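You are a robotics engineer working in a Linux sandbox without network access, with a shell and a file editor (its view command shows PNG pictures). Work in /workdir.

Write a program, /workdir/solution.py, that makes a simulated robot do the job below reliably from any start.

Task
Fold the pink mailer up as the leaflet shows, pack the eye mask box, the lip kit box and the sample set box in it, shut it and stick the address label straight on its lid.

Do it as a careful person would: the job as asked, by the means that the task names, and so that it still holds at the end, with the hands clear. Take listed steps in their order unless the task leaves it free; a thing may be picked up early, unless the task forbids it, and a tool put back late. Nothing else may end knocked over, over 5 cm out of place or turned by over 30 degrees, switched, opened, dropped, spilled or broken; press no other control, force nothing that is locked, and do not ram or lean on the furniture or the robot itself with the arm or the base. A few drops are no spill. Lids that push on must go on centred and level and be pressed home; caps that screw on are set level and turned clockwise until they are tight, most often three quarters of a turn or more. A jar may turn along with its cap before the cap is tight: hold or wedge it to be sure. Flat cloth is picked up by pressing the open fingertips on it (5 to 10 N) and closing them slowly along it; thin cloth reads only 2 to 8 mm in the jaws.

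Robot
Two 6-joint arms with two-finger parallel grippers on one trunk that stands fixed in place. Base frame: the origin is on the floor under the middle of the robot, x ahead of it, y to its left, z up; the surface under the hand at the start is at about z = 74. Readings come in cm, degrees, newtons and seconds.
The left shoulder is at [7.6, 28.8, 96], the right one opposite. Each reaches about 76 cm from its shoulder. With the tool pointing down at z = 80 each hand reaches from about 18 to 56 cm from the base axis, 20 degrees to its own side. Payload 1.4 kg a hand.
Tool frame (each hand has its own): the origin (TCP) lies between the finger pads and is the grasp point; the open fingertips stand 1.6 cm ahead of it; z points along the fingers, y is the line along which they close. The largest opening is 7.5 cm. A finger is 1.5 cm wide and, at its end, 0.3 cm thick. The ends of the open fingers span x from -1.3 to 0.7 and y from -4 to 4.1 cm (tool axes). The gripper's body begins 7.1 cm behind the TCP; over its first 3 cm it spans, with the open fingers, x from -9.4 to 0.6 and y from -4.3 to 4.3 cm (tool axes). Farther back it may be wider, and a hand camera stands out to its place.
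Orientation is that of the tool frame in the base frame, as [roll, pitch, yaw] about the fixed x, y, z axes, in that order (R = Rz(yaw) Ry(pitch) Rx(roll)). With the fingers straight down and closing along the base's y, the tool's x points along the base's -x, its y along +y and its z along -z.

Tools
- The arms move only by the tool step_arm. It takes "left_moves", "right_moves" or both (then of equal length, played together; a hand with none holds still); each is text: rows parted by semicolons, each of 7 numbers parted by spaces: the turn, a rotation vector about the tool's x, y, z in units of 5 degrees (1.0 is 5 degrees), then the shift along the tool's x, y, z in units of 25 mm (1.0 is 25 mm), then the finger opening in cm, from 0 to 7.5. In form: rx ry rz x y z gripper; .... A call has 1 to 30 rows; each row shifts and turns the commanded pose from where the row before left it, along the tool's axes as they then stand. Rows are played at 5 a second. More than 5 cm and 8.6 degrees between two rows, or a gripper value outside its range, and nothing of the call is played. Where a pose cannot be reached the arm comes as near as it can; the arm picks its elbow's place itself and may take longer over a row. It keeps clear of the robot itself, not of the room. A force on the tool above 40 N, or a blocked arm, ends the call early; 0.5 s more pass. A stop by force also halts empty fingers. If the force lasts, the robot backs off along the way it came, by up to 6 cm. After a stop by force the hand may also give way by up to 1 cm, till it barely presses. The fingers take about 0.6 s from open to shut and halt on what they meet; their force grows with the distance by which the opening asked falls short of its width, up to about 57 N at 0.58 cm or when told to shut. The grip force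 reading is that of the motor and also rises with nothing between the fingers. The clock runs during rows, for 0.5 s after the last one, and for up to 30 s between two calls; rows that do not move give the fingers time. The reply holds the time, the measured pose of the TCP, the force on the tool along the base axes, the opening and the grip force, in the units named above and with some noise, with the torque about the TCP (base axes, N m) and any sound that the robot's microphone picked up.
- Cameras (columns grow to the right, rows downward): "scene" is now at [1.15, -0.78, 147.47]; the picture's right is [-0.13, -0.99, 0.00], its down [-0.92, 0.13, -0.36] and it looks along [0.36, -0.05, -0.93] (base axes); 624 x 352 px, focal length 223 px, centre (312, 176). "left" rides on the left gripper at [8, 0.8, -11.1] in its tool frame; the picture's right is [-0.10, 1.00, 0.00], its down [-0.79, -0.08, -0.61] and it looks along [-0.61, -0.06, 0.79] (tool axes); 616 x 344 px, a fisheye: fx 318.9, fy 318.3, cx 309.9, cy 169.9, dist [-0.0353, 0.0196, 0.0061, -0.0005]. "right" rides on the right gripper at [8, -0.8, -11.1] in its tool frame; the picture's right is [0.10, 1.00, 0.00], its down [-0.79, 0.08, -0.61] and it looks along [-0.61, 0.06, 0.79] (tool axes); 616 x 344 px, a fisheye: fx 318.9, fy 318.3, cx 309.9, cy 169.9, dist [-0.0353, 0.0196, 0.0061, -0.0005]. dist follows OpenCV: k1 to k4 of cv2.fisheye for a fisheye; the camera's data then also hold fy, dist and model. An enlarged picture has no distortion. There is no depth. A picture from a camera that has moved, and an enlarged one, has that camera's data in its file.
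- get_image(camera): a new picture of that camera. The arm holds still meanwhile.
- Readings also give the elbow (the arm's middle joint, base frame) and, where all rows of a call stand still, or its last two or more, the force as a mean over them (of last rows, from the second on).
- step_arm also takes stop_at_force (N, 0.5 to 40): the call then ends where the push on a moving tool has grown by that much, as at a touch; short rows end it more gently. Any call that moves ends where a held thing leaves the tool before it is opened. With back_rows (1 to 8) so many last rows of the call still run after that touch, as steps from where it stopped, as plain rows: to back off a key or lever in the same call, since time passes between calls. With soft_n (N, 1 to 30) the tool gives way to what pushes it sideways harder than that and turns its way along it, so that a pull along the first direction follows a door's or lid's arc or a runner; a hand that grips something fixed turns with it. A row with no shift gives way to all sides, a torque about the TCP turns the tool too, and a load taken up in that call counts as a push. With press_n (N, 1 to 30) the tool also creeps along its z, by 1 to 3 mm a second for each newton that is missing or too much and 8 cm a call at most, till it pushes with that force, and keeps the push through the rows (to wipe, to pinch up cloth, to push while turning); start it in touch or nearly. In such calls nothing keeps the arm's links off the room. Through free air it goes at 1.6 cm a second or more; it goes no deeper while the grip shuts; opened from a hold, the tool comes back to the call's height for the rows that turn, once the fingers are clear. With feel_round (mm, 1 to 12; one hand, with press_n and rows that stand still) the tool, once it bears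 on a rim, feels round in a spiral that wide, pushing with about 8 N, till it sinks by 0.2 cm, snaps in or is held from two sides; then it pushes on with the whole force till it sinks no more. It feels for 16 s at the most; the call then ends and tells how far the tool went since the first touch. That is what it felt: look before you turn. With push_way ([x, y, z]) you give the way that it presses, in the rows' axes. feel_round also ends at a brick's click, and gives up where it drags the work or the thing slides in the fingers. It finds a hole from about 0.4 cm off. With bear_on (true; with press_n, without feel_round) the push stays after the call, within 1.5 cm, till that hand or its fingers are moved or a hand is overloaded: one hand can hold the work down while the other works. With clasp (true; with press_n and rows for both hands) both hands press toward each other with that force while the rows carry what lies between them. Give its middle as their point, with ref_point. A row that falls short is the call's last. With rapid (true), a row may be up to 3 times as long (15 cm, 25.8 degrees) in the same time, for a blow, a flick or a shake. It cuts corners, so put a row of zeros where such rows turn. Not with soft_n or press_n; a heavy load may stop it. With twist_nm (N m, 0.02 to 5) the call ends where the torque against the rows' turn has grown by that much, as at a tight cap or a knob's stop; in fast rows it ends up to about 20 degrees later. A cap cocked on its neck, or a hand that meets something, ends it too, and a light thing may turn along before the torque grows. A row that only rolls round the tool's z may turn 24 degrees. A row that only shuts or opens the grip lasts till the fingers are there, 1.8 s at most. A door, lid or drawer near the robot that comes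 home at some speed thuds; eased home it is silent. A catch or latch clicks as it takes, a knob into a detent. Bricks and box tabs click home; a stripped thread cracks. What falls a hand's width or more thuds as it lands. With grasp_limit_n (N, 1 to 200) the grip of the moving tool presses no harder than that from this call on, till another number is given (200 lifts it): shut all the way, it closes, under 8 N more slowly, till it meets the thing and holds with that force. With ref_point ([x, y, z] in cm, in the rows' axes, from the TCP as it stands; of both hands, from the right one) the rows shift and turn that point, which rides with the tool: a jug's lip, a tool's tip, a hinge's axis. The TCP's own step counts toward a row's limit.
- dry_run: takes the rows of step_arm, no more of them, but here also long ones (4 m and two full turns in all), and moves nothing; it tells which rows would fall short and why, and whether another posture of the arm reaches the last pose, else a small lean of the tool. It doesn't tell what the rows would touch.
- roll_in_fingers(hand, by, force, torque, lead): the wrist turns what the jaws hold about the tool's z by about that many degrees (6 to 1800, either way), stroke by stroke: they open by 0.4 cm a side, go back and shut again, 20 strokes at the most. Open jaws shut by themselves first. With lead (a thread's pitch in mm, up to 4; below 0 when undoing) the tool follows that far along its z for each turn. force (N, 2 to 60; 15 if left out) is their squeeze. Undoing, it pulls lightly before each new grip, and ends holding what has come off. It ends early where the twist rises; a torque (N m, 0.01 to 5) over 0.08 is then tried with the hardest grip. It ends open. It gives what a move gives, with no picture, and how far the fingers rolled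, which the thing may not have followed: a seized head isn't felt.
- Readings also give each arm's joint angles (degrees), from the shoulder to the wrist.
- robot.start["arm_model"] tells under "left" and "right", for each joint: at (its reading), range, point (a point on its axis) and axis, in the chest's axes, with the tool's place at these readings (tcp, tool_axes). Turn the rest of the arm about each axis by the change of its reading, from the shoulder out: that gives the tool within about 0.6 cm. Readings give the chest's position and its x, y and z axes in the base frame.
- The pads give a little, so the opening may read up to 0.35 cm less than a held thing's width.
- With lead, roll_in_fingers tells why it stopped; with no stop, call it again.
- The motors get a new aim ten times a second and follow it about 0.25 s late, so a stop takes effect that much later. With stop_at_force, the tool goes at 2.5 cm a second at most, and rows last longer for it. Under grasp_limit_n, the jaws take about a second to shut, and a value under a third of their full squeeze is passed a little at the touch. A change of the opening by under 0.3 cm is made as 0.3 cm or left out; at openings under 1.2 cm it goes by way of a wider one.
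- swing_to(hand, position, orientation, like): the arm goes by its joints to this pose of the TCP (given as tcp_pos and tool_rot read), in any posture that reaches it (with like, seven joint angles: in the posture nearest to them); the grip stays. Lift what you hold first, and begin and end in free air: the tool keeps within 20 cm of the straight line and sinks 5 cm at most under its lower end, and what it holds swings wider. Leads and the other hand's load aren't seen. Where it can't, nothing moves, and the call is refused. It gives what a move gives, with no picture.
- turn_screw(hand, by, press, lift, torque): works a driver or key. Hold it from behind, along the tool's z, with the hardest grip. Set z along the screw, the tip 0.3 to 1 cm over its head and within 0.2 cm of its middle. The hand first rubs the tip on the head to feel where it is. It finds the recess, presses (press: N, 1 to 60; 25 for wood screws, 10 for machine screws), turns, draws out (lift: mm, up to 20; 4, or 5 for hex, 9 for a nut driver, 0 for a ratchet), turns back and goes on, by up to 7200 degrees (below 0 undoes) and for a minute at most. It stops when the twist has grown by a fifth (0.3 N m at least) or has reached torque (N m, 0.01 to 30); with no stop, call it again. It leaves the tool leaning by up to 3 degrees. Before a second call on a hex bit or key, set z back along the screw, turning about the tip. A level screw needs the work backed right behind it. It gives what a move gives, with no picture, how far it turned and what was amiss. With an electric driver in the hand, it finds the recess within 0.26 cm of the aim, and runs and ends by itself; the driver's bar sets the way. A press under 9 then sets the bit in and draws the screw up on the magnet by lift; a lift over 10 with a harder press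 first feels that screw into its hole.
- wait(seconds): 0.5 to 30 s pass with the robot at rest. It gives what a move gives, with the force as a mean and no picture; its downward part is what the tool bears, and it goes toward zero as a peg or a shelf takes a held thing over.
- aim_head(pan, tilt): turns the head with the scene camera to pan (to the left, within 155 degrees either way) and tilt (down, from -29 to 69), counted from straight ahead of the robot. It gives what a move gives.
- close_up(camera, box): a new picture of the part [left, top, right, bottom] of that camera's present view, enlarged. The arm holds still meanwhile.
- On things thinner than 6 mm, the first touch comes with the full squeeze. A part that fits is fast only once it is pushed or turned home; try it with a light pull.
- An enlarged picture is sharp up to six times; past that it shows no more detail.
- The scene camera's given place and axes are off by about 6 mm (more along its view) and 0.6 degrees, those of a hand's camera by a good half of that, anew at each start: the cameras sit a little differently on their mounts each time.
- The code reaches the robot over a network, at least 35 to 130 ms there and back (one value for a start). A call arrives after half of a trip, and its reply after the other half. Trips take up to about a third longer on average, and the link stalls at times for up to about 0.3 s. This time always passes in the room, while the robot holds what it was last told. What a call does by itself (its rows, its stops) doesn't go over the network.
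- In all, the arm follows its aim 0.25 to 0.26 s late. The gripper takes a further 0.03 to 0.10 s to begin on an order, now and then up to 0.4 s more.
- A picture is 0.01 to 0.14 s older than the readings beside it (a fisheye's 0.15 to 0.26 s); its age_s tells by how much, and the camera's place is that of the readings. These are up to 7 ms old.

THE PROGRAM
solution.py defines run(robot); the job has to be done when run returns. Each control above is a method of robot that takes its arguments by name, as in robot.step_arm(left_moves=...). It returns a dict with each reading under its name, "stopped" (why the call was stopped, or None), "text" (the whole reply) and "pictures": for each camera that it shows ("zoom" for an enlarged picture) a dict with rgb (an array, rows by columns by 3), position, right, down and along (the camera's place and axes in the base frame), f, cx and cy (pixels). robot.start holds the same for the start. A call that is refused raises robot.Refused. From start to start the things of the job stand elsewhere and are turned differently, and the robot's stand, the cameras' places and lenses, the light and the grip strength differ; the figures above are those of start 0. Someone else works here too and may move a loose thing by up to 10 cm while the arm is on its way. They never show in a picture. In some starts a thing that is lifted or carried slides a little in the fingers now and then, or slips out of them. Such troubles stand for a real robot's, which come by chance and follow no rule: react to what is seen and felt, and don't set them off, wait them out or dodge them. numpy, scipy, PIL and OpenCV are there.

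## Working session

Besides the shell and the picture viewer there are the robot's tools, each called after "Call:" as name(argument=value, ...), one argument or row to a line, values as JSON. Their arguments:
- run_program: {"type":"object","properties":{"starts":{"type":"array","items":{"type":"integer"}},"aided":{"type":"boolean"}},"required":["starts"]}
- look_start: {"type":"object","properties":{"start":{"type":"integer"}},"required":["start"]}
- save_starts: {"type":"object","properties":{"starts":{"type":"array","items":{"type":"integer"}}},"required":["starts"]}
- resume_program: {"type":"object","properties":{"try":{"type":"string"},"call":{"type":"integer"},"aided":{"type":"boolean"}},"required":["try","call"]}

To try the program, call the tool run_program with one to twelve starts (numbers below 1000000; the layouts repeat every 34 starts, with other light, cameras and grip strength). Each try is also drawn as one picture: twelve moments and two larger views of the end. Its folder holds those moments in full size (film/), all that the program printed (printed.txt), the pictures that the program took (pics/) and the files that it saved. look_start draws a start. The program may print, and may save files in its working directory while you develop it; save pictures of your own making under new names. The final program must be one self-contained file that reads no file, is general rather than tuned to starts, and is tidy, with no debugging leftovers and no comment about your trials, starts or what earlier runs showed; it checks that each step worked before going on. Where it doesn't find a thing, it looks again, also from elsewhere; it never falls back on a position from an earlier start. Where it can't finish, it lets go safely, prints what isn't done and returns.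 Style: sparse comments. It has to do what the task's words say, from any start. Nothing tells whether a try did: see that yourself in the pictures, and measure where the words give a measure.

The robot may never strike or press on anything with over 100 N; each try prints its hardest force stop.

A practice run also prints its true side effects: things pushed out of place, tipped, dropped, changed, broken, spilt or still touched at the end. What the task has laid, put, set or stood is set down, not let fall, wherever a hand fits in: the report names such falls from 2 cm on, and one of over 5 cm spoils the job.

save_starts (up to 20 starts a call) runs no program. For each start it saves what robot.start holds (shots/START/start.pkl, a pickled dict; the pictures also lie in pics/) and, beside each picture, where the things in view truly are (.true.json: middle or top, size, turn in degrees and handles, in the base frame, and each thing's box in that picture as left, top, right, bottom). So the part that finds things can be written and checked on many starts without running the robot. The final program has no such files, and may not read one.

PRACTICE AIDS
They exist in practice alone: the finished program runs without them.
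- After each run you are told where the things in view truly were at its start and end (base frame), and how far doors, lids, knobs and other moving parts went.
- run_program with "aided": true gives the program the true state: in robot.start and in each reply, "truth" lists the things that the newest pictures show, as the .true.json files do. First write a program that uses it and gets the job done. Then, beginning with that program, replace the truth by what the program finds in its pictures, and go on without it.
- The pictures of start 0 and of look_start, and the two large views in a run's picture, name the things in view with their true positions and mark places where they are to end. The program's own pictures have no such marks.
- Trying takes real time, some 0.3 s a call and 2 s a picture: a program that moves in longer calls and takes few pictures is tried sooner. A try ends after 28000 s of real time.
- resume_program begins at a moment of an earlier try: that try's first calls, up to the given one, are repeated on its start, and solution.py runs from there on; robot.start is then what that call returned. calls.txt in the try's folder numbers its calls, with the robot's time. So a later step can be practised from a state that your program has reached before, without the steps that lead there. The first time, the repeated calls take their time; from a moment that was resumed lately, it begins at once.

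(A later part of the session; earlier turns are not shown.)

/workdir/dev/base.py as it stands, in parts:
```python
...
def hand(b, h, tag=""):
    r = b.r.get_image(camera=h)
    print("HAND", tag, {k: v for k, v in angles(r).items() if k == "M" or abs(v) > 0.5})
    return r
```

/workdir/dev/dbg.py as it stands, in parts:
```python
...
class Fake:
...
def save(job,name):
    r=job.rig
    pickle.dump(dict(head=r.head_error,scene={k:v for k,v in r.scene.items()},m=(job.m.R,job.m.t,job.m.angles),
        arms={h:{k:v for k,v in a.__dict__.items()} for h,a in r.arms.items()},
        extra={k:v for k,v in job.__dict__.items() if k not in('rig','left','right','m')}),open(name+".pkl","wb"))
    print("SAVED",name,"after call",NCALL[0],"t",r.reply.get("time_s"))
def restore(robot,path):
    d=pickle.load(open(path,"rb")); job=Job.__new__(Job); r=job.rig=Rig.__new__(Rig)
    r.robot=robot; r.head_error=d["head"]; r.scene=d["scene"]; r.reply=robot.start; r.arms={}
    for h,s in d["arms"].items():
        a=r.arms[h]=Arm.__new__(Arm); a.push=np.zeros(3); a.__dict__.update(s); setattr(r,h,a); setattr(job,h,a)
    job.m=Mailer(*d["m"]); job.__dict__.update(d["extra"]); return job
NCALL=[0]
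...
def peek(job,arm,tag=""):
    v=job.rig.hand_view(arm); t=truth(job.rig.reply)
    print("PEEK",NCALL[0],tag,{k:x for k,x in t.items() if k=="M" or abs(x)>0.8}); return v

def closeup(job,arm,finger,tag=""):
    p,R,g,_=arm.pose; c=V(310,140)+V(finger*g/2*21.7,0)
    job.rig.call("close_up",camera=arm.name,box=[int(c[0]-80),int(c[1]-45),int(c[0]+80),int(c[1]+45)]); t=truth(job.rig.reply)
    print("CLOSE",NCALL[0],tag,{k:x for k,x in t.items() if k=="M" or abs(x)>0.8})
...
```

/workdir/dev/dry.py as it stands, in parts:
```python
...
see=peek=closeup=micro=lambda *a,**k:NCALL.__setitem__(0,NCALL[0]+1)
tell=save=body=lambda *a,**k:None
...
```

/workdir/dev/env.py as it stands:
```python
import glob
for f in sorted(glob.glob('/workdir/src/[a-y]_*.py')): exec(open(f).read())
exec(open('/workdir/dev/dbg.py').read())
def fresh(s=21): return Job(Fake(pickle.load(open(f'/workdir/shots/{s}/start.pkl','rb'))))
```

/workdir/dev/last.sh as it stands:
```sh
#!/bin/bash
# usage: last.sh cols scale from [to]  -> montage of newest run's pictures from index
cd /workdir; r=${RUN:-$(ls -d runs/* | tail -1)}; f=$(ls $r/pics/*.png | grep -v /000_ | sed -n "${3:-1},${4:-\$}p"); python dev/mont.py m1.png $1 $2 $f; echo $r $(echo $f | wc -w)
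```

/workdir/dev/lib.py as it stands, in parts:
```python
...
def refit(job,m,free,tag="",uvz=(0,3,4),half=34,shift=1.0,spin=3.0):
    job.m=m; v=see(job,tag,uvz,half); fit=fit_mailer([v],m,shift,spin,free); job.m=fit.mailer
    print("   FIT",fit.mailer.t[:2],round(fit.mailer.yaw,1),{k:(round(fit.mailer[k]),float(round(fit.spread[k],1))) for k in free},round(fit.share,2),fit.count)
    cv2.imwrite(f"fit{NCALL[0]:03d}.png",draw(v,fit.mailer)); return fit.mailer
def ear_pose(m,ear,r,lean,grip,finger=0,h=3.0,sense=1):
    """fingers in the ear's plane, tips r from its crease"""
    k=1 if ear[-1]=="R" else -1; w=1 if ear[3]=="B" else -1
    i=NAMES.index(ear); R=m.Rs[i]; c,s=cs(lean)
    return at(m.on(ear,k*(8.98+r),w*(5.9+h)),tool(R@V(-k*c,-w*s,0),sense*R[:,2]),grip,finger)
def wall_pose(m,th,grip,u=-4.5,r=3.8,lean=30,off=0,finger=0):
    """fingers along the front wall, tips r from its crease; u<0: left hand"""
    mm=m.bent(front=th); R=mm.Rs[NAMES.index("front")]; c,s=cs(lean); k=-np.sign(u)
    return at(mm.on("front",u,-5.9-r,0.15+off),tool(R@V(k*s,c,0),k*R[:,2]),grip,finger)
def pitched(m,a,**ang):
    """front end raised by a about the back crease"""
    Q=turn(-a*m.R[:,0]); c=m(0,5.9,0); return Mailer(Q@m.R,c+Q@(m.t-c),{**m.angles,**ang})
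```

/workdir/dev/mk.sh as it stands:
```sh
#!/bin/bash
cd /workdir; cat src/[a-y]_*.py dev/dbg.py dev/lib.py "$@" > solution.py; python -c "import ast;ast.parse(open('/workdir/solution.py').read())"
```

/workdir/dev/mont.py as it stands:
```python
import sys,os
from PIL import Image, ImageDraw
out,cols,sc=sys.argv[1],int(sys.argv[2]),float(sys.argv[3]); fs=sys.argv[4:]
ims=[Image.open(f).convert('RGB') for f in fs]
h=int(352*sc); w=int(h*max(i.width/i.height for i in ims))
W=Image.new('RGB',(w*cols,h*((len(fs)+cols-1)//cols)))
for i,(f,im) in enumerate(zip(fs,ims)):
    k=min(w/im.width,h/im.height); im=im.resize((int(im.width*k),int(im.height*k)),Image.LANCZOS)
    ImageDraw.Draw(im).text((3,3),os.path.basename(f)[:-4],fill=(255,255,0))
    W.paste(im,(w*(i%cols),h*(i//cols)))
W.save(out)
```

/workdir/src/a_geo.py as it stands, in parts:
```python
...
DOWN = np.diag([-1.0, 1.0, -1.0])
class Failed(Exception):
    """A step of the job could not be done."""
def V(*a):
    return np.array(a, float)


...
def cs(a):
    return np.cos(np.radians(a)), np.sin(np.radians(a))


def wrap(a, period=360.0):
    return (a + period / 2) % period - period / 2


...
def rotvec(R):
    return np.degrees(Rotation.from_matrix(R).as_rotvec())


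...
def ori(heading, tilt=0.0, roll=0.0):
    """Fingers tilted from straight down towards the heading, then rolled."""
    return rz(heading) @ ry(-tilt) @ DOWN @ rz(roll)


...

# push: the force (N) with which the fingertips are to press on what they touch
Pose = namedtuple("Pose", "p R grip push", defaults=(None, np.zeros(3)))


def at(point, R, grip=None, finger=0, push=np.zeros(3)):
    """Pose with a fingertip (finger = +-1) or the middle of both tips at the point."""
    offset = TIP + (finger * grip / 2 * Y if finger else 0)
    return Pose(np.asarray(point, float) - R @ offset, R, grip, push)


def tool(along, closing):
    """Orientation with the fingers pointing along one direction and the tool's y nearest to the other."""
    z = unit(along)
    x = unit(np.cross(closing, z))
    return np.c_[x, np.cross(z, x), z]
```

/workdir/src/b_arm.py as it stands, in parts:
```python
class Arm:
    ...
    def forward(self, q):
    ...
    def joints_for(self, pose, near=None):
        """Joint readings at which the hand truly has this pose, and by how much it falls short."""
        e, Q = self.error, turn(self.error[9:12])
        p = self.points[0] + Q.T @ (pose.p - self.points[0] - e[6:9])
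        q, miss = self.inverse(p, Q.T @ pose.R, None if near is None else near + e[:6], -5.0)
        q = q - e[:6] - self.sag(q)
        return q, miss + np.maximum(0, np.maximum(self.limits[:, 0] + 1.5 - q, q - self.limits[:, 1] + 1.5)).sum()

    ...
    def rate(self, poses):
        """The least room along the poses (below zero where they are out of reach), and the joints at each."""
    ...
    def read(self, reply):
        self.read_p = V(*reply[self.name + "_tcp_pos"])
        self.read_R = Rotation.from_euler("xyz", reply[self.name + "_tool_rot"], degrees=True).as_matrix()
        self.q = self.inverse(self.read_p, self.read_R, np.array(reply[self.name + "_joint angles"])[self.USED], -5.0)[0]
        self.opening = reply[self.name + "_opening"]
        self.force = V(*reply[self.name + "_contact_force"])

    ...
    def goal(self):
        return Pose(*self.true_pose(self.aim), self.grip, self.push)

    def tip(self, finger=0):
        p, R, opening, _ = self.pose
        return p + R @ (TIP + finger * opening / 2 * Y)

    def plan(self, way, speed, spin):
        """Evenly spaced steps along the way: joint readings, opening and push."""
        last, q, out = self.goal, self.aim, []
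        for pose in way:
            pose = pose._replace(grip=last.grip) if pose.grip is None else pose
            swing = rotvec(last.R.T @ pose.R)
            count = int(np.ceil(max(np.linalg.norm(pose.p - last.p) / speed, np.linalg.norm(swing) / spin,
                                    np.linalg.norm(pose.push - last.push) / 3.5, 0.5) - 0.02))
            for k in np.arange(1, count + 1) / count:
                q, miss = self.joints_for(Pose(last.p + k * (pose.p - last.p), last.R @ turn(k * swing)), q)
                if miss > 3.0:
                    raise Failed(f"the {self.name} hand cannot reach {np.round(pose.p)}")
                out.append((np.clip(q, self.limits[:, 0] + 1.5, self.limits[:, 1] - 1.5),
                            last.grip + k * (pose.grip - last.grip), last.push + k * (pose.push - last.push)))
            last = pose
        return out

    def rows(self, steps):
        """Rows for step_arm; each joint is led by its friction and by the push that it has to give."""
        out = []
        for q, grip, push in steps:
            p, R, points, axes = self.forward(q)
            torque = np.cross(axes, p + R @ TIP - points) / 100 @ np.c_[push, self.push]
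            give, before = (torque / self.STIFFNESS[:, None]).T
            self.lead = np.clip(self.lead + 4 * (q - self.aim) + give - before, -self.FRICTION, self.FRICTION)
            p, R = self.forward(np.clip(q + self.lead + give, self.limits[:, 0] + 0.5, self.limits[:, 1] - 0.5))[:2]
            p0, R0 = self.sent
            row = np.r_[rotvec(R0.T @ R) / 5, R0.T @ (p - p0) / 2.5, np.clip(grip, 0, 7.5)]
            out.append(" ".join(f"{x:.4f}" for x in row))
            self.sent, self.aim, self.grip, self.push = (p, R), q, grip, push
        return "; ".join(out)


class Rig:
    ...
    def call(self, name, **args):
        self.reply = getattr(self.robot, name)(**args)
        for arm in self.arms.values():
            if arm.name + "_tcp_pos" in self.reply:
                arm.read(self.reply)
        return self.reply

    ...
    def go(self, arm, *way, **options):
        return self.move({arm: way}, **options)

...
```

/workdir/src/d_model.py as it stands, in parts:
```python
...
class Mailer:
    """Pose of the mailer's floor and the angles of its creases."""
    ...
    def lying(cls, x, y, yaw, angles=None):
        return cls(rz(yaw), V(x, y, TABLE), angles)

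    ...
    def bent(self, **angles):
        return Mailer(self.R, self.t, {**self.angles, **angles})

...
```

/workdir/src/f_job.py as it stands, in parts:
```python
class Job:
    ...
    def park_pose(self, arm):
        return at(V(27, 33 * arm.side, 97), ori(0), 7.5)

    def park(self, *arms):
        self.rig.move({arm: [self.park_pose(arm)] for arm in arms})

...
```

View /workdir/m1.png

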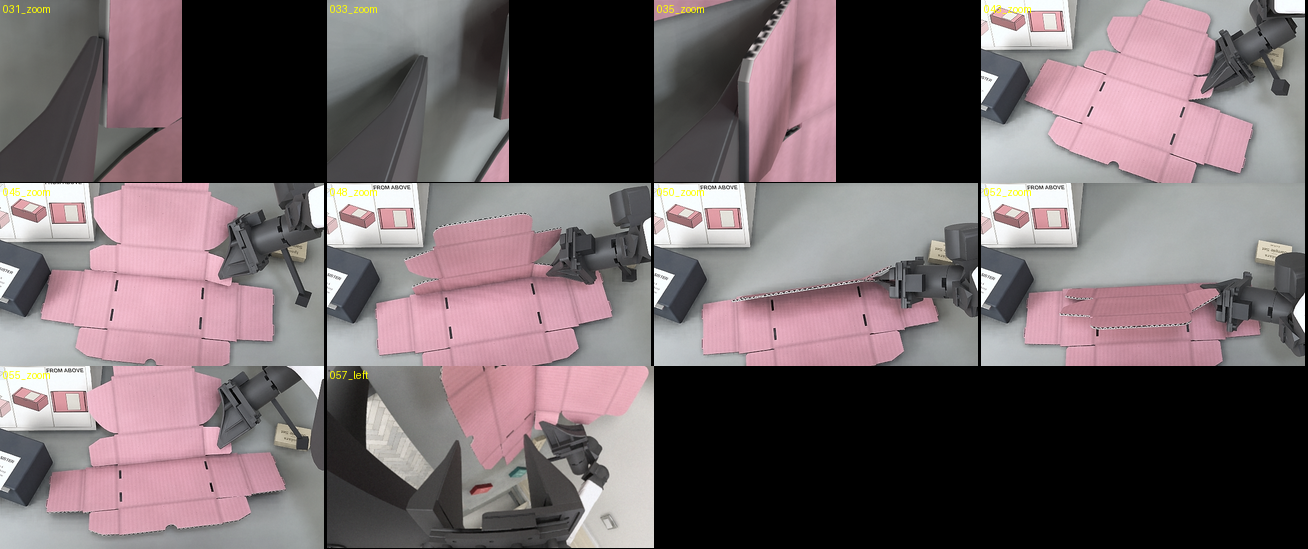

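```bash
cd /workdir
cp dev/e.py dev/e034.py
cat >> dev/lib.py <<'E'
def between(a,b,t): return Mailer.lying(*(a.t+t*(b.t-a.t))[:2],a.yaw+t*wrap(b.yaw-a.yaw))
def side_tool(m,k,tilt,lean):
    """closing in the u-z plane, pointing inward by tilt and to the lid by lean; +y finger is the inner one for k=1"""
    c,s=cs(tilt); cl,sl=cs(lean)
    return tool(m.R@V(-k*s*cl,sl,-c*cl),m.R@V(-c,0,k*s))
E
cat > dev/e.py <<'E'
def run(robot):
    job=restore(robot,"/workdir/runs/034_start4/pitched.pkl"); NCALL[0]=44; rig=job.rig; m2=job.m
    L,Rt=job.left,job.right
    def ep(mm,a,th,g=0,lean=34,f=0,h=3.6): return ear_pose(mm.bent(earBR=a,back=th),"earBR",2.4,lean,g,f,h=h)
    rig.go(Rt,ep(m2,22,34),ep(m2,24,28)); see(job)
    mp=pitched(m2,28); wp=lambda g,off:wall_pose(mp,30,g,lean=25,off=off); A=wp(7,-1.5)
    rig.go(L,A._replace(p=A.p-6*A.R[:,2]),A,speed=2); peek(job,L)
    rig.go(L,wp(5,-1),wp(3,-.5),wp(1,0),wp(0,0),wp(0,0),wp(0,0)); tell(job,L,"H2")
    A=Rt.goal._replace(grip=3); rig.go(Rt,A,A,A._replace(p=A.p-6*A.R[:,2]),A._replace(p=A.p-8*A.R[:,2]+8*Z)); job.park(Rt)
    m=Mailer.lying(39,2,-98)
    rig.go(L,*[wall_pose(pitched(between(m2,m,t),28*(1-t)),30+56*t,0,lean=25) for t in np.linspace(0,1,8)]); tell(job,L,"down")
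    m=refit(job,m.bent(front=86,back=70,earBR=15),dict(front=4,back=8,earBR=10,wingR=8)); save(job,"h2")
    def back(a): c,s=cs(a); return at(m(9+4*c+0.4*s,6.1-4*s+0.5*c,2),side_tool(m,1,45,np.interp(a,(0,120),(0,30))),0)
    S=back(-20); U=m.R[:,0]
    rig.go(Rt,S._replace(p=S.p+6*U+6*Z),S._replace(p=S.p+4*U),S)
    for a0,a1 in ((0,90),(105,150)):
        rig.go(Rt,*[back(a) for a in range(a0,a1+1,15)],speed=2); tell(job,Rt,a1); peek(job,Rt); see(job,uvz=(4,0,3),half=20)
    rig.go(Rt,back(120),back(90),back(70),back(70)._replace(p=back(70).p+4*U+6*Z))
    def front(a): c,s=cs(a); return at(m(9+3.6*c+0.4*s,-5.9+3.6*s-0.6*c,3.8),side_tool(m,1,20,np.interp(a,(0,120),(10,0))),0)
    S=front(-30)
    rig.go(Rt,S._replace(p=S.p+8*Z),S); peek(job,Rt)
    rig.go(Rt,*[front(a) for a in range(-15,151,15)],speed=2); tell(job,Rt,"front"); see(job,uvz=(4,0,3),half=20)
    rig.go(Rt,front(120),front(90),front(60),front(60)._replace(p=front(60).p+4*U+8*Z)); job.park(Rt); see(job,uvz=(4,0,3),half=20); save(job,"ears")
E
dev/mk.sh dev/e.py; python dev/dry.py
```

```text
Traceback (most recent call last):
  File "/workdir/dev/dry.py", line 30, in <module>
    run(Dry()); print("dry ok",NCALL[0])
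    ~~~^^^^^^^
  File "<string>", line 854, in run
  File "<string>", line 287, in go
  File "/workdir/dev/dry.py", line 21, in move
    pl={a:[s[0] for s in _plan(a,ways[a],speed,spin)] if a in ways else [a.aim] for a in (self.left,self.right)}
                         ~~~~~^^^^^^^^^^^^^^^^^^^^^^
  File "<string>", line 231, in plan
Failed: the right hand cannot reach [ 48. -12.  78.]
```

```bash
cd /workdir; cat > dev/t.py <<'E'
exec(open('/workdir/dev/env.py').read()); exec(open('/workdir/dev/lib.py').read())
job=restore(Fake(None),"/workdir/runs/034_start4/pitched.pkl"); L,Rt=job.left,job.right
def ep(m,a,th,lean=28): return ear_pose(m.bent(earBR=a,back=th),"earBR",2.8,lean,0,0,h=2.8)
for yaw in (-90,-100,-110,-120):
  for x,y in ((36,0),(39,0),(39,4),(42,0)):
    m=Mailer.lying(x,y,yaw); mp=pitched(m,28); A=wall_pose(mp,30,7,lean=25,off=-1.5)
    print(yaw,x,y,np.round([Rt.rate([ep(m,20,28,l)])[0] for l in (28,34)]+[L.rate([A,A._replace(p=A.p-6*A.R[:,2])])[0],L.rate([wall_pose(m,86,0,lean=25)])[0]],1))
E
python dev/t.py
```

```text
-90 36 0 [3.6 1.9 2.6 8.2]
-90 39 0 [ 2.5 -7.2  5.2 10.1]
-90 39 4 [ 3.8 -7.   5.2 10. ]
-90 42 0 [-7.7 -9.2  7.9 10.1]
-100 36 0 [3.6 3.6 3.5 9.2]
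-100 39 0 [ 3.6  3.6  6.2 10. ]
-100 39 4 [ 3.7  3.7  6.2 10. ]
-100 42 0 [ 3.7  3.7  9.1 10. ]
-110 36 0 [ 3.6  3.6  4.8 10. ]
-110 39 0 [ 3.6  3.6  7.6 10. ]
-110 39 4 [ 3.7  3.7  7.6 10. ]
-110 42 0 [ 3.7  3.7 10.5 10. ]
-120 36 0 [ 3.6  3.6  6.5 10. ]
-120 39 0 [ 3.6  3.6  9.3 10. ]
-120 39 4 [3.7 3.7 6.6 9.5]
-120 42 0 [ 3.7  3.7  8.9 10. ]
```

```bash
cd /workdir; python - <<'E'
s=open('dev/e.py').read()
s=s.replace("    rig.go(Rt,ep(m2,22,34),ep(m2,24,28)); see(job)","    m2=job.m=Mailer.lying(39,1,-102); rig.go(Rt,ep(m2,22,40),ep(m2,24,28),speed=2,spin=4); see(job)")
open('dev/e.py','w').write(s)
E
dev/mk.sh dev/e.py; python dev/dry.py
```

```text
Traceback (most recent call last):
  File "/workdir/dev/dry.py", line 30, in <module>
    run(Dry()); print("dry ok",NCALL[0])
    ~~~^^^^^^^
  File "<string>", line 858, in run
  File "<string>", line 287, in go
  File "/workdir/dev/dry.py", line 21, in move
    pl={a:[s[0] for s in _plan(a,ways[a],speed,spin)] if a in ways else [a.aim] for a in (self.left,self.right)}
                         ~~~~~^^^^^^^^^^^^^^^^^^^^^^
  File "<string>", line 231, in plan
Failed: the right hand cannot reach [ 47. -20.  90.]
```

```bash
cd /workdir; python - <<'E'
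s=open('src/b_arm.py').read()
s=s.replace('''        for pose in way:
            pose = pose._replace(grip=last.grip) if pose.grip is None else pose
            swing = rotvec(last.R.T @ pose.R)
''','''        for pose in way:
            pose = pose._replace(grip=last.grip) if pose.grip is None else pose
            if pose.free:
                out += self.travel(q, last.grip, pose)
                last, q = pose, out[-1][0]
                continue
            swing = rotvec(last.R.T @ pose.R)
''')
s=s.replace('''    def rows(self, steps):''','''    def travel(self, q, grip, pose):
        """Steps that take the joints straight from q to the pose."""
        end, miss = self.joints_for(pose)
        if miss > 3.0:
            raise Failed(f"the {self.name} hand cannot reach {np.round(pose.p)}")
        end = np.clip(end, self.limits[:, 0] + 1.5, self.limits[:, 1] - 1.5)
        hands = [self.forward(q + k * (end - q))[:2] for k in np.linspace(0, 1, 9)]
        fastest = max(max(np.linalg.norm(b[0] - a[0]) / 3.6, np.linalg.norm(rotvec(a[1].T @ b[1])) / 6.5)
                      for a, b in zip(hands, hands[1:]))
        count = int(8 * fastest) + 1
        return [(q + k * (end - q), grip + k * (pose.grip - grip), np.zeros(3)) for k in np.arange(1, count + 1) / count]

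    def rows(self, steps):''')
open('src/b_arm.py','w').write(s)
s=open('src/a_geo.py').read()
s=s.replace('''# push: the force (N) with which the fingertips are to press on what they touch
Pose = namedtuple("Pose", "p R grip push", defaults=(None, np.zeros(3)))
''','''class Pose(namedtuple("Pose", "p R grip push free", defaults=(None, np.zeros(3), False))):
    """A pose of a hand. push: the force (N) of the fingertips; free: reached by the joints, not in a line."""

    def moved(self, shift):
        return self._replace(p=self.p + shift, push=np.zeros(3))

    def back(self, distance):
        return self.moved(-distance * self.R[:, 2])

    def opened(self, grip):
        return self._replace(grip=grip)

    def pushing(self, push):
        return self._replace(push=push)

    def freely(self):
        return self._replace(free=True)
''')
open('src/a_geo.py','w').write(s)
s=open('src/b_arm.py').read()
s=s.replace("p, R, opening, _ = self.pose","p, R, opening = self.pose[:3]")
open('src/b_arm.py','w').write(s)
s=open('dev/dbg.py').read()
s=s.replace("p,R,g,_=arm.pose","p,R,g=arm.pose[:3]")
open('dev/dbg.py','w').write(s)
s=open('src/f_job.py').read()
s=s.replace("return at(V(27, 33 * arm.side, 97), ori(0), 7.5)","return at(V(27, 33 * arm.side, 97), ori(0), 7.5).freely()")
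open('src/f_job.py','w').write(s)
s=open('dev/e.py').read()
s=s.replace("A._replace(p=A.p-6*A.R[:,2]),A._replace(p=A.p-8*A.R[:,2]+8*Z))","A.back(6))")
s=s.replace("rig.go(Rt,S._replace(p=S.p+6*U+6*Z),","rig.go(Rt,S.moved(6*U+6*Z).freely(),").replace("rig.go(Rt,S._replace(p=S.p+8*Z),S)","rig.go(Rt,S.moved(8*Z).freely(),S)")
open('dev/e.py','w').write(s)
E
dev/mk.sh dev/e.py; python dev/dry.py
```

```text
dry ok 68
```

Call:
resume_program(
  try="034_start4",
  call=44,
  aided=true,
)

```text
start 4: the program ran to its end; ended at 115 s after 24 calls; force stops 0; side effects: parcel front is still touched; picture: runs/035_start4/film.png
truly, at the start (base frame, cm): pink mailer middle [36.6, -5.0, 74.1], turned -91.0 degrees; eye mask box middle [46.0, -43.1, 74.8], turned -52.0 degrees; pink mailer inside top [37.0, -5.0, 74.3], turned -91.0 degrees; lip kit box middle [29.1, -38.5, 74.8], turned -45.0 degrees; sample set box middle [51.3, -26.4, 74.8], turned 76.0 degrees; address label middle [39.3, 32.5, 81.5], turned -111.0 degrees; pink mailer right inner wall middle [36.3, -24.4, 74.1], turned to 0.0 degrees (shut 90.0, open 0.0); label feeder middle [42.6, 31.2, 77.7], turned -111.0 degrees; pink mailer right wall top middle [36.4, -21.0, 74.1], turned to 0.0 degrees (shut 90.0, open 0.0); pink mailer right front ear middle [27.5, -16.5, 74.1], turned to -0.0 degrees (shut 90.0, open 0.0); pink mailer right outer wall middle [36.4, -17.5, 74.1], turned to -0.0 degrees (shut 90.0, open 0.0); pink mailer right back ear middle [45.4, -16.8, 74.1], turned to 0.0 degrees (shut 90.0, open 0.0); pink mailer front wall middle [27.6, -4.9, 74.1], turned to 0.0 degrees (shut 90.0, open 0.0); pink mailer left inner wall middle [37.0, 14.4, 74.1], turned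 to 0.0 degrees (shut 90.0, open 0.0); mailer leaflet middle [63.4, 36.2, 87.3], turned -90.0 degrees; pink mailer left wall top middle [36.9, 11.0, 74.1], turned to 0.0 degrees (shut 90.0, open 0.0)
truly, at the end (base frame, cm): pink mailer middle [41.1, 1.6, 74.2], turned -98.0 degrees; eye mask box middle [46.0, -43.1, 74.8], turned -52.0 degrees; pink mailer inside top [41.5, 1.5, 74.3], turned -98.0 degrees; lip kit box middle [29.1, -38.5, 74.8], turned -45.0 degrees; sample set box middle [51.3, -26.4, 74.8], turned 76.0 degrees; address label middle [39.3, 32.5, 81.5], turned -111.0 degrees; pink mailer front wall middle [34.8, 2.5, 77.3], turned to 81.6 degrees (shut 90.0, open 0.0); pink mailer left front ear middle [36.6, 14.0, 77.2], turned to 1.3 degrees (shut 90.0, open 0.0); pink mailer left outer wall middle [42.9, 13.9, 74.2], turned to 0.3 degrees (shut 90.0, open 0.0); pink mailer left wall top middle [43.4, 17.4, 74.2], turned to -0.2 degrees (shut 90.0, open 0.0); pink mailer right front ear middle [35.6, -7.9, 77.5], turned to 62.3 degrees (shut 90.0, open 0.0); pink mailer back wall middle [49.1, 0.4, 76.4], turned to 46.6 degrees (shut 90.0, open 0.0); pink mailer left back ear middle [50.7, 11.9, 76.3], turned to -1.0 degrees (shut 90.0, open 0.0); pink mailer left inner wall middle [43.9, 20.8, 74.2], turned to -0.1 degrees (shut 90.0, open 0.0); pink mailer right outer wall middle [39.2, -10.8, 74.2], turned to 0.6 degrees (shut 90.0, open 0.0); pink mailer right back ear middle [45.9, -9.8, 77.8], turned to 54.9 degrees (shut 90.0, open 0.0)
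truly, parts that move: pink mailer right inner wall turns from 90 (shut) to 0 (open) degrees: 0 at the start, 0 to 0.2 on the way, 0.1 at the end; pink mailer right wall top turns from 90 (shut) to 0 (open) degrees: 0 at the start, 0 to 0.3 on the way, 0.3 at the end; pink mailer right front ear turns from 90 (shut) to 0 (open) degrees: -0 at the start, -2 to 123.9 on the way, 62.3 at the end; pink mailer right outer wall turns from 90 (shut) to 0 (open) degrees: -0 at the start, -3.7 to 0.7 on the way, 0.6 at the end; pink mailer right back ear turns from 90 (shut) to 0 (open) degrees: 0 at the start, 0 to 110.1 on the way, 54.9 at the end; pink mailer front wall turns from 90 (shut) to 0 (open) degrees: 0 at the start, 0 to 81.7 on the way, 81.6 at the end; pink mailer left inner wall turns from 90 (shut) to 0 (open) degrees: 0 at the start, -0.1 to 0.1 on the way, -0.1 at the end; pink mailer left wall top turns from 90 (shut) to 0 (open) degrees: 0 at the start, -0.2 to 0 on the way, -0.2 at the end
SEE 46  {'M': ([41.6, 1.4, 77.2], -99.0, 29), 'earBR': 24.7, 'front': 1.3, 'wingR': -7.9, 'earFL': 1.4, 'back': 56.0, 'lid': -2.0}
PEEK 48  {'M': ([41.6, 1.4, 77.2], -99.0, 29), 'earBR': 24.7, 'front': 1.3, 'earFL': 1.4, 'wingR': -7.9, 'back': 56.0, 'outerL': 1.1}
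H2 [49] left tip [-4.45 -6.03  9.22] goal [-4.5  -6.46  8.89] F [-0.86 -2.23  0.8 ] dq [ 0.04 -0.05  0.08 -1.24  0.61 -0.12] open 0.4
down [52] left tip [-4.24 -5.08  4.8 ] goal [-5.04 -6.67  3.94] F [ 0.6  -2.33  2.1 ] dq [ 0.12 -0.71 -0.39 -2.77 -0.25 -1.44] open 0.33
SEE 53  {'M': ([41.6, 0.9, 74.4], -100.0, 2), 'front': 77.4, 'earFL': 1.3, 'back': 55.5, 'earBL': -1.0, 'lid': -1.9}
   FIT [40.95  0.29] -99.7 {'front': (86, 3.7), 'back': (55, 1.5), 'earBR': (18, 3.2), 'wingR': (-5, 4.5)} 0.49 117
SAVED h2 after call 53 t None
90 [55] right tip [9.7  2.23 1.75] goal [9.4  2.1  1.99] F [ 0.98  1.39 -2.4 ] dq [-0.36  0.31 -0.06  0.13  0.27 -0.07] open 0.0
PEEK 56  {'M': ([40.9, 1.5, 74.2], -99.0, 0), 'earBR': 68.0, 'front': 81.4, 'earFL': 1.3, 'back': 60.6, 'wingR': -7.9}
SEE 57  {'M': ([40.9, 1.5, 74.2], -99.0, 0), 'earBR': 68.0, 'front': 81.4, 'earFL': 1.3, 'back': 60.6, 'wingR': -7.9}
150 [58] right tip [6.35 3.01 1.07] goal [5.74 3.66 1.99] F [ 3.65 -2.32  0.9 ] dq [-0.32  0.45  0.3   1.66 -0.34 -0.55] open 0.0
PEEK 59  {'M': ([41.2, 1.5, 74.2], -98.0, 0), 'earBR': 110.1, 'front': 80.5, 'earFL': 1.3, 'back': 45.3}
SEE 60  {'M': ([41.2, 1.5, 74.2], -98.0, 0), 'earBR': 110.1, 'front': 80.5, 'earFL': 1.3, 'back': 45.3}
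PEEK 63  {'M': ([41.1, 1.6, 74.2], -98.0, 0), 'earFR': -2.0, 'front': 80.8, 'earFL': 1.3, 'earBR': 54.9, 'back': 46.2}
front [64] right tip [ 6.64 -3.52  3.47] goal [ 6.09 -3.59  3.79] F [-0.28  1.07 -0.8 ] dq [-0.27  0.19  0.16  0.36  0.92 -0.39] open 0.0
SEE 65  {'M': ([41.1, 1.6, 74.2], -98.0, 0), 'earFR': 123.9, 'front': 81.7, 'earFL': 1.3, 'earBR': 54.9, 'back': 46.6}
SEE 68  {'M': ([41.1, 1.6, 74.2], -98.0, 0), 'front': 81.6, 'earFL': 1.3, 'earFR': 62.3, 'back': 46.6, 'earBL': -1.0, 'earBR': 54.9}
SAVED ears after call 68 t None
```

```bash
cd /workdir; dev/last.sh 4 0.52
```

```text
runs/035_start4 11
```

View /workdir/m1.png

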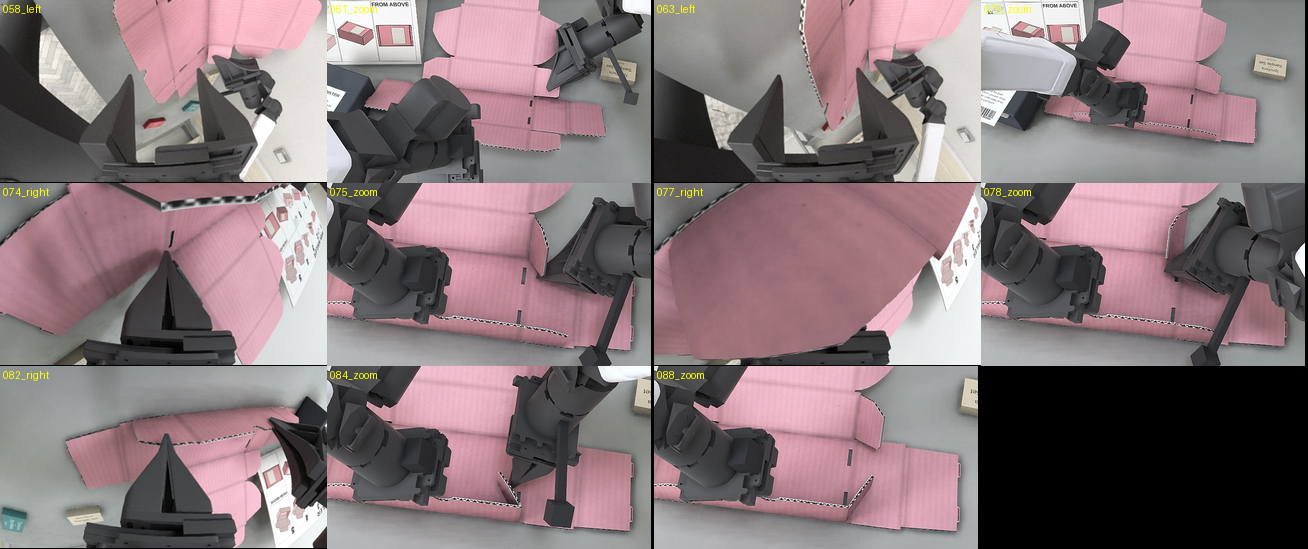

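```bash
cd /workdir
cp dev/e.py dev/e035.py
cat > dev/e.py <<'E'
def run(robot):
    job=restore(robot,"/workdir/runs/035_start4/ears.pkl"); NCALL[0]=68; rig=job.rig; m=job.m
    L,Rt=job.left,job.right
    m=refit(job,m.bent(front=81,back=47,earBR=55,earFR=62),dict(front=3,back=4,earBR=5,earFR=5),shift=1.5)
    U,W=m.R[:,0],m.R[:,1]
    def front(a): c,s=cs(a); return at(m(9+3.6*c+0.4*s,-6.4+3.6*s-0.6*c,3.8),side_tool(m,1,20,np.interp(a,(0,120),(10,0))),0)
    S=front(30); rig.go(Rt,S.moved(8*Z).freely(),S)
    rig.go(Rt,*[front(a) for a in range(45,136,15)],speed=2); see(job,"max1",uvz=(4,0,3),half=20)
    rig.go(Rt,*[front(a) for a in range(120,29,-15)],speed=2); see(job,"rest1",uvz=(4,0,3),half=20)
    for i in range(4): rig.go(Rt,*[front(a) for a in list(range(45,136,15))+list(range(120,29,-15))],speed=2)
    see(job,"rest5",uvz=(4,0,3),half=20)
    rig.go(Rt,*[front(a) for a in range(45,136,15)],speed=2); see(job,"max",uvz=(4,0,3),half=20)
    rig.call("wait",seconds=30); rig.go(Rt,*[front(a) for a in range(120,29,-15)],speed=2); see(job,"rest30s",uvz=(4,0,3),half=20)
    rig.go(Rt,*[front(a) for a in range(45,200,15)],speed=2); tell(job,Rt); see(job,"far",uvz=(4,0,3),half=20)
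    rig.go(Rt,front(195).pushing(-4*W)); see(job,"farther",uvz=(4,0,3),half=20)
    rig.go(Rt,*[front(a) for a in range(180,29,-15)],front(30).moved(8*Z),speed=2); see(job,"rest far",uvz=(4,0,3),half=20)
    A=L.goal.opened(4); rig.go(L,A,A,A,A.back(6)); job.park(L,Rt); see(job,"released",uvz=(4,0,3),half=20)
    rig.call("wait",seconds=10);see(job,"later",uvz=(4,0,3),half=20)
E
dev/mk.sh dev/e.py; python dev/dry.py
```

```text
dry ok 95
```

Call:
resume_program(
  try="035_start4",
  call=68,
  aided=true,
)

```text
start 4: the program ran to its end; ended at 195 s after 27 calls; force stops 0; side effects: none; picture: runs/036_start4/film.png
truly, at the start (base frame, cm): pink mailer middle [36.6, -5.0, 74.1], turned -91.0 degrees; eye mask box middle [46.0, -43.1, 74.8], turned -52.0 degrees; pink mailer inside top [37.0, -5.0, 74.3], turned -91.0 degrees; lip kit box middle [29.1, -38.5, 74.8], turned -45.0 degrees; sample set box middle [51.3, -26.4, 74.8], turned 76.0 degrees; address label middle [39.3, 32.5, 81.5], turned -111.0 degrees; pink mailer right inner wall middle [36.3, -24.4, 74.1], turned to 0.0 degrees (shut 90.0, open 0.0); label feeder middle [42.6, 31.2, 77.7], turned -111.0 degrees; pink mailer right wall top middle [36.4, -21.0, 74.1], turned to 0.0 degrees (shut 90.0, open 0.0); pink mailer right front ear middle [27.5, -16.5, 74.1], turned to -0.0 degrees (shut 90.0, open 0.0); pink mailer right outer wall middle [36.4, -17.5, 74.1], turned to -0.0 degrees (shut 90.0, open 0.0); pink mailer right back ear middle [45.4, -16.8, 74.1], turned to 0.0 degrees (shut 90.0, open 0.0); pink mailer front wall middle [27.6, -4.9, 74.1], turned to 0.0 degrees (shut 90.0, open 0.0); pink mailer left inner wall middle [37.0, 14.4, 74.1], turned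 to 0.0 degrees (shut 90.0, open 0.0); mailer leaflet middle [63.4, 36.2, 87.3], turned -90.0 degrees; pink mailer left wall top middle [36.9, 11.0, 74.1], turned to 0.0 degrees (shut 90.0, open 0.0)
truly, at the end (base frame, cm): pink mailer middle [41.6, 1.3, 74.2], turned -101.0 degrees; eye mask box middle [46.0, -43.1, 74.8], turned -52.0 degrees; pink mailer inside top [42.0, 1.2, 74.3], turned -101.0 degrees; lip kit box middle [29.1, -38.5, 74.8], turned -45.0 degrees; sample set box middle [51.3, -26.4, 74.8], turned 76.0 degrees; address label middle [39.3, 32.5, 81.5], turned -111.0 degrees; label feeder middle [42.6, 31.2, 77.7], turned -111.0 degrees; pink mailer right inner wall middle [37.9, -17.8, 74.2], turned to 0.1 degrees (shut 90.0, open 0.0); pink mailer left front ear middle [36.1, 14.2, 76.4], turned to 1.3 degrees (shut 90.0, open 0.0); pink mailer right wall top middle [38.6, -14.4, 74.2], turned to 0.3 degrees (shut 90.0, open 0.0); pink mailer left inner wall middle [45.4, 20.3, 74.2], turned to -0.1 degrees (shut 90.0, open 0.0); pink mailer left wall top middle [44.7, 17.0, 74.2], turned to -0.2 degrees (shut 90.0, open 0.0); pink mailer right front ear middle [34.1, -6.2, 78.1], turned to 94.6 degrees (shut 90.0, open 0.0); pink mailer right outer wall middle [39.2, -11.0, 74.2], turned to -0.0 degrees (shut 90.0, open 0.0); pink mailer right back ear middle [45.6, -10.2, 77.8], turned to 54.8 degrees (shut 90.0, open 0.0); pink mailer left outer wall middle [44.1, 13.6, 74.2], turned to 0.1 degrees (shut 90.0, open 0.0)
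truly, parts that move: pink mailer right inner wall turns from 90 (shut) to 0 (open) degrees: 0 at the start, 0 to 0.2 on the way, 0.1 at the end; pink mailer right wall top turns from 90 (shut) to 0 (open) degrees: 0 at the start, 0 to 0.3 on the way, 0.3 at the end; pink mailer right front ear turns from 90 (shut) to 0 (open) degrees: -0 at the start, -2 to 172 on the way, 94.6 at the end; pink mailer right outer wall turns from 90 (shut) to 0 (open) degrees: -0 at the start, -2 to 0.7 on the way, -0 at the end; pink mailer right back ear turns from 90 (shut) to 0 (open) degrees: 0 at the start, 0 to 110.1 on the way, 54.8 at the end; pink mailer front wall turns from 90 (shut) to 0 (open) degrees: 0 at the start, 0 to 83 on the way, 47.5 at the end; pink mailer left inner wall turns from 90 (shut) to 0 (open) degrees: 0 at the start, -0.1 to 0.1 on the way, -0.1 at the end; pink mailer left wall top turns from 90 (shut) to 0 (open) degrees: 0 at the start, -0.2 to 0 on the way, -0.2 at the end
SEE 69  {'M': ([41.1, 1.6, 74.2], -98.0, 0), 'front': 81.6, 'earFL': 1.3, 'earFR': 62.3, 'back': 46.6, 'earBL': -1.0, 'earBR': 54.9}
   FIT [40.26  1.02] -98.5 {'front': (81, 2.9), 'back': (48, 1.2), 'earBR': (55, 1.3), 'earFR': (62, 5.0)} 0.56 130
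SEE 72 max1 {'M': ([41.0, 1.6, 74.2], -98.0, 0), 'earFR': 125.3, 'front': 81.7, 'earFL': 1.3, 'earBR': 54.9, 'back': 46.6}
SEE 74 rest1 {'M': ([41.0, 1.6, 74.2], -98.0, 0), 'earFR': 65.6, 'front': 81.8, 'earFL': 1.3, 'earBR': 54.9, 'back': 46.6}
SEE 79 rest5 {'M': ([40.9, 1.6, 74.2], -99.0, 0), 'earFR': 66.5, 'front': 82.1, 'earFL': 1.3, 'earBR': 54.9, 'back': 46.7}
SEE 81 max {'M': ([40.9, 1.6, 74.2], -99.0, 0), 'earFR': 122.5, 'front': 82.1, 'earFL': 1.3, 'earBR': 54.9, 'back': 46.7}
SEE 84 rest30s {'M': ([40.9, 1.6, 74.2], -99.0, 0), 'earFR': 71.5, 'front': 82.1, 'earFL': 1.3, 'earBR': 54.9, 'back': 46.7}
 [85] right tip [ 5.4  -5.74  3.88] goal [ 5.43 -6.76  3.79] F [ 0.42  3.3  -0.9 ] dq [-0.52 -0.28  0.06 -1.56  1.05 -0.18] open 0.0
SEE 86 far {'M': ([40.7, 1.7, 74.1], -99.0, 0), 'earFR': 172.0, 'front': 82.4, 'earFL': 1.3, 'earBR': 54.9, 'back': 46.8}
SEE 88 farther {'M': ([40.2, 1.6, 74.1], -101.0, 0), 'earFR': 172.0, 'front': 82.2, 'earFL': 1.3, 'earBR': 54.8, 'back': 47.8}
SEE 90 rest far {'M': ([40.3, 1.7, 74.2], -100.0, 0), 'front': 83.0, 'earFL': 1.3, 'earFR': 94.6, 'earBR': 54.8, 'back': 48.2}
SEE 93 released {'M': ([41.6, 1.3, 74.2], -101.0, 0), 'earFL': 1.3, 'earFR': 94.6, 'earBR': 54.8}
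SEE 95 later {'M': ([41.6, 1.3, 74.2], -101.0, 0), 'earFL': 1.3, 'earFR': 94.6, 'earBR': 54.8}
```

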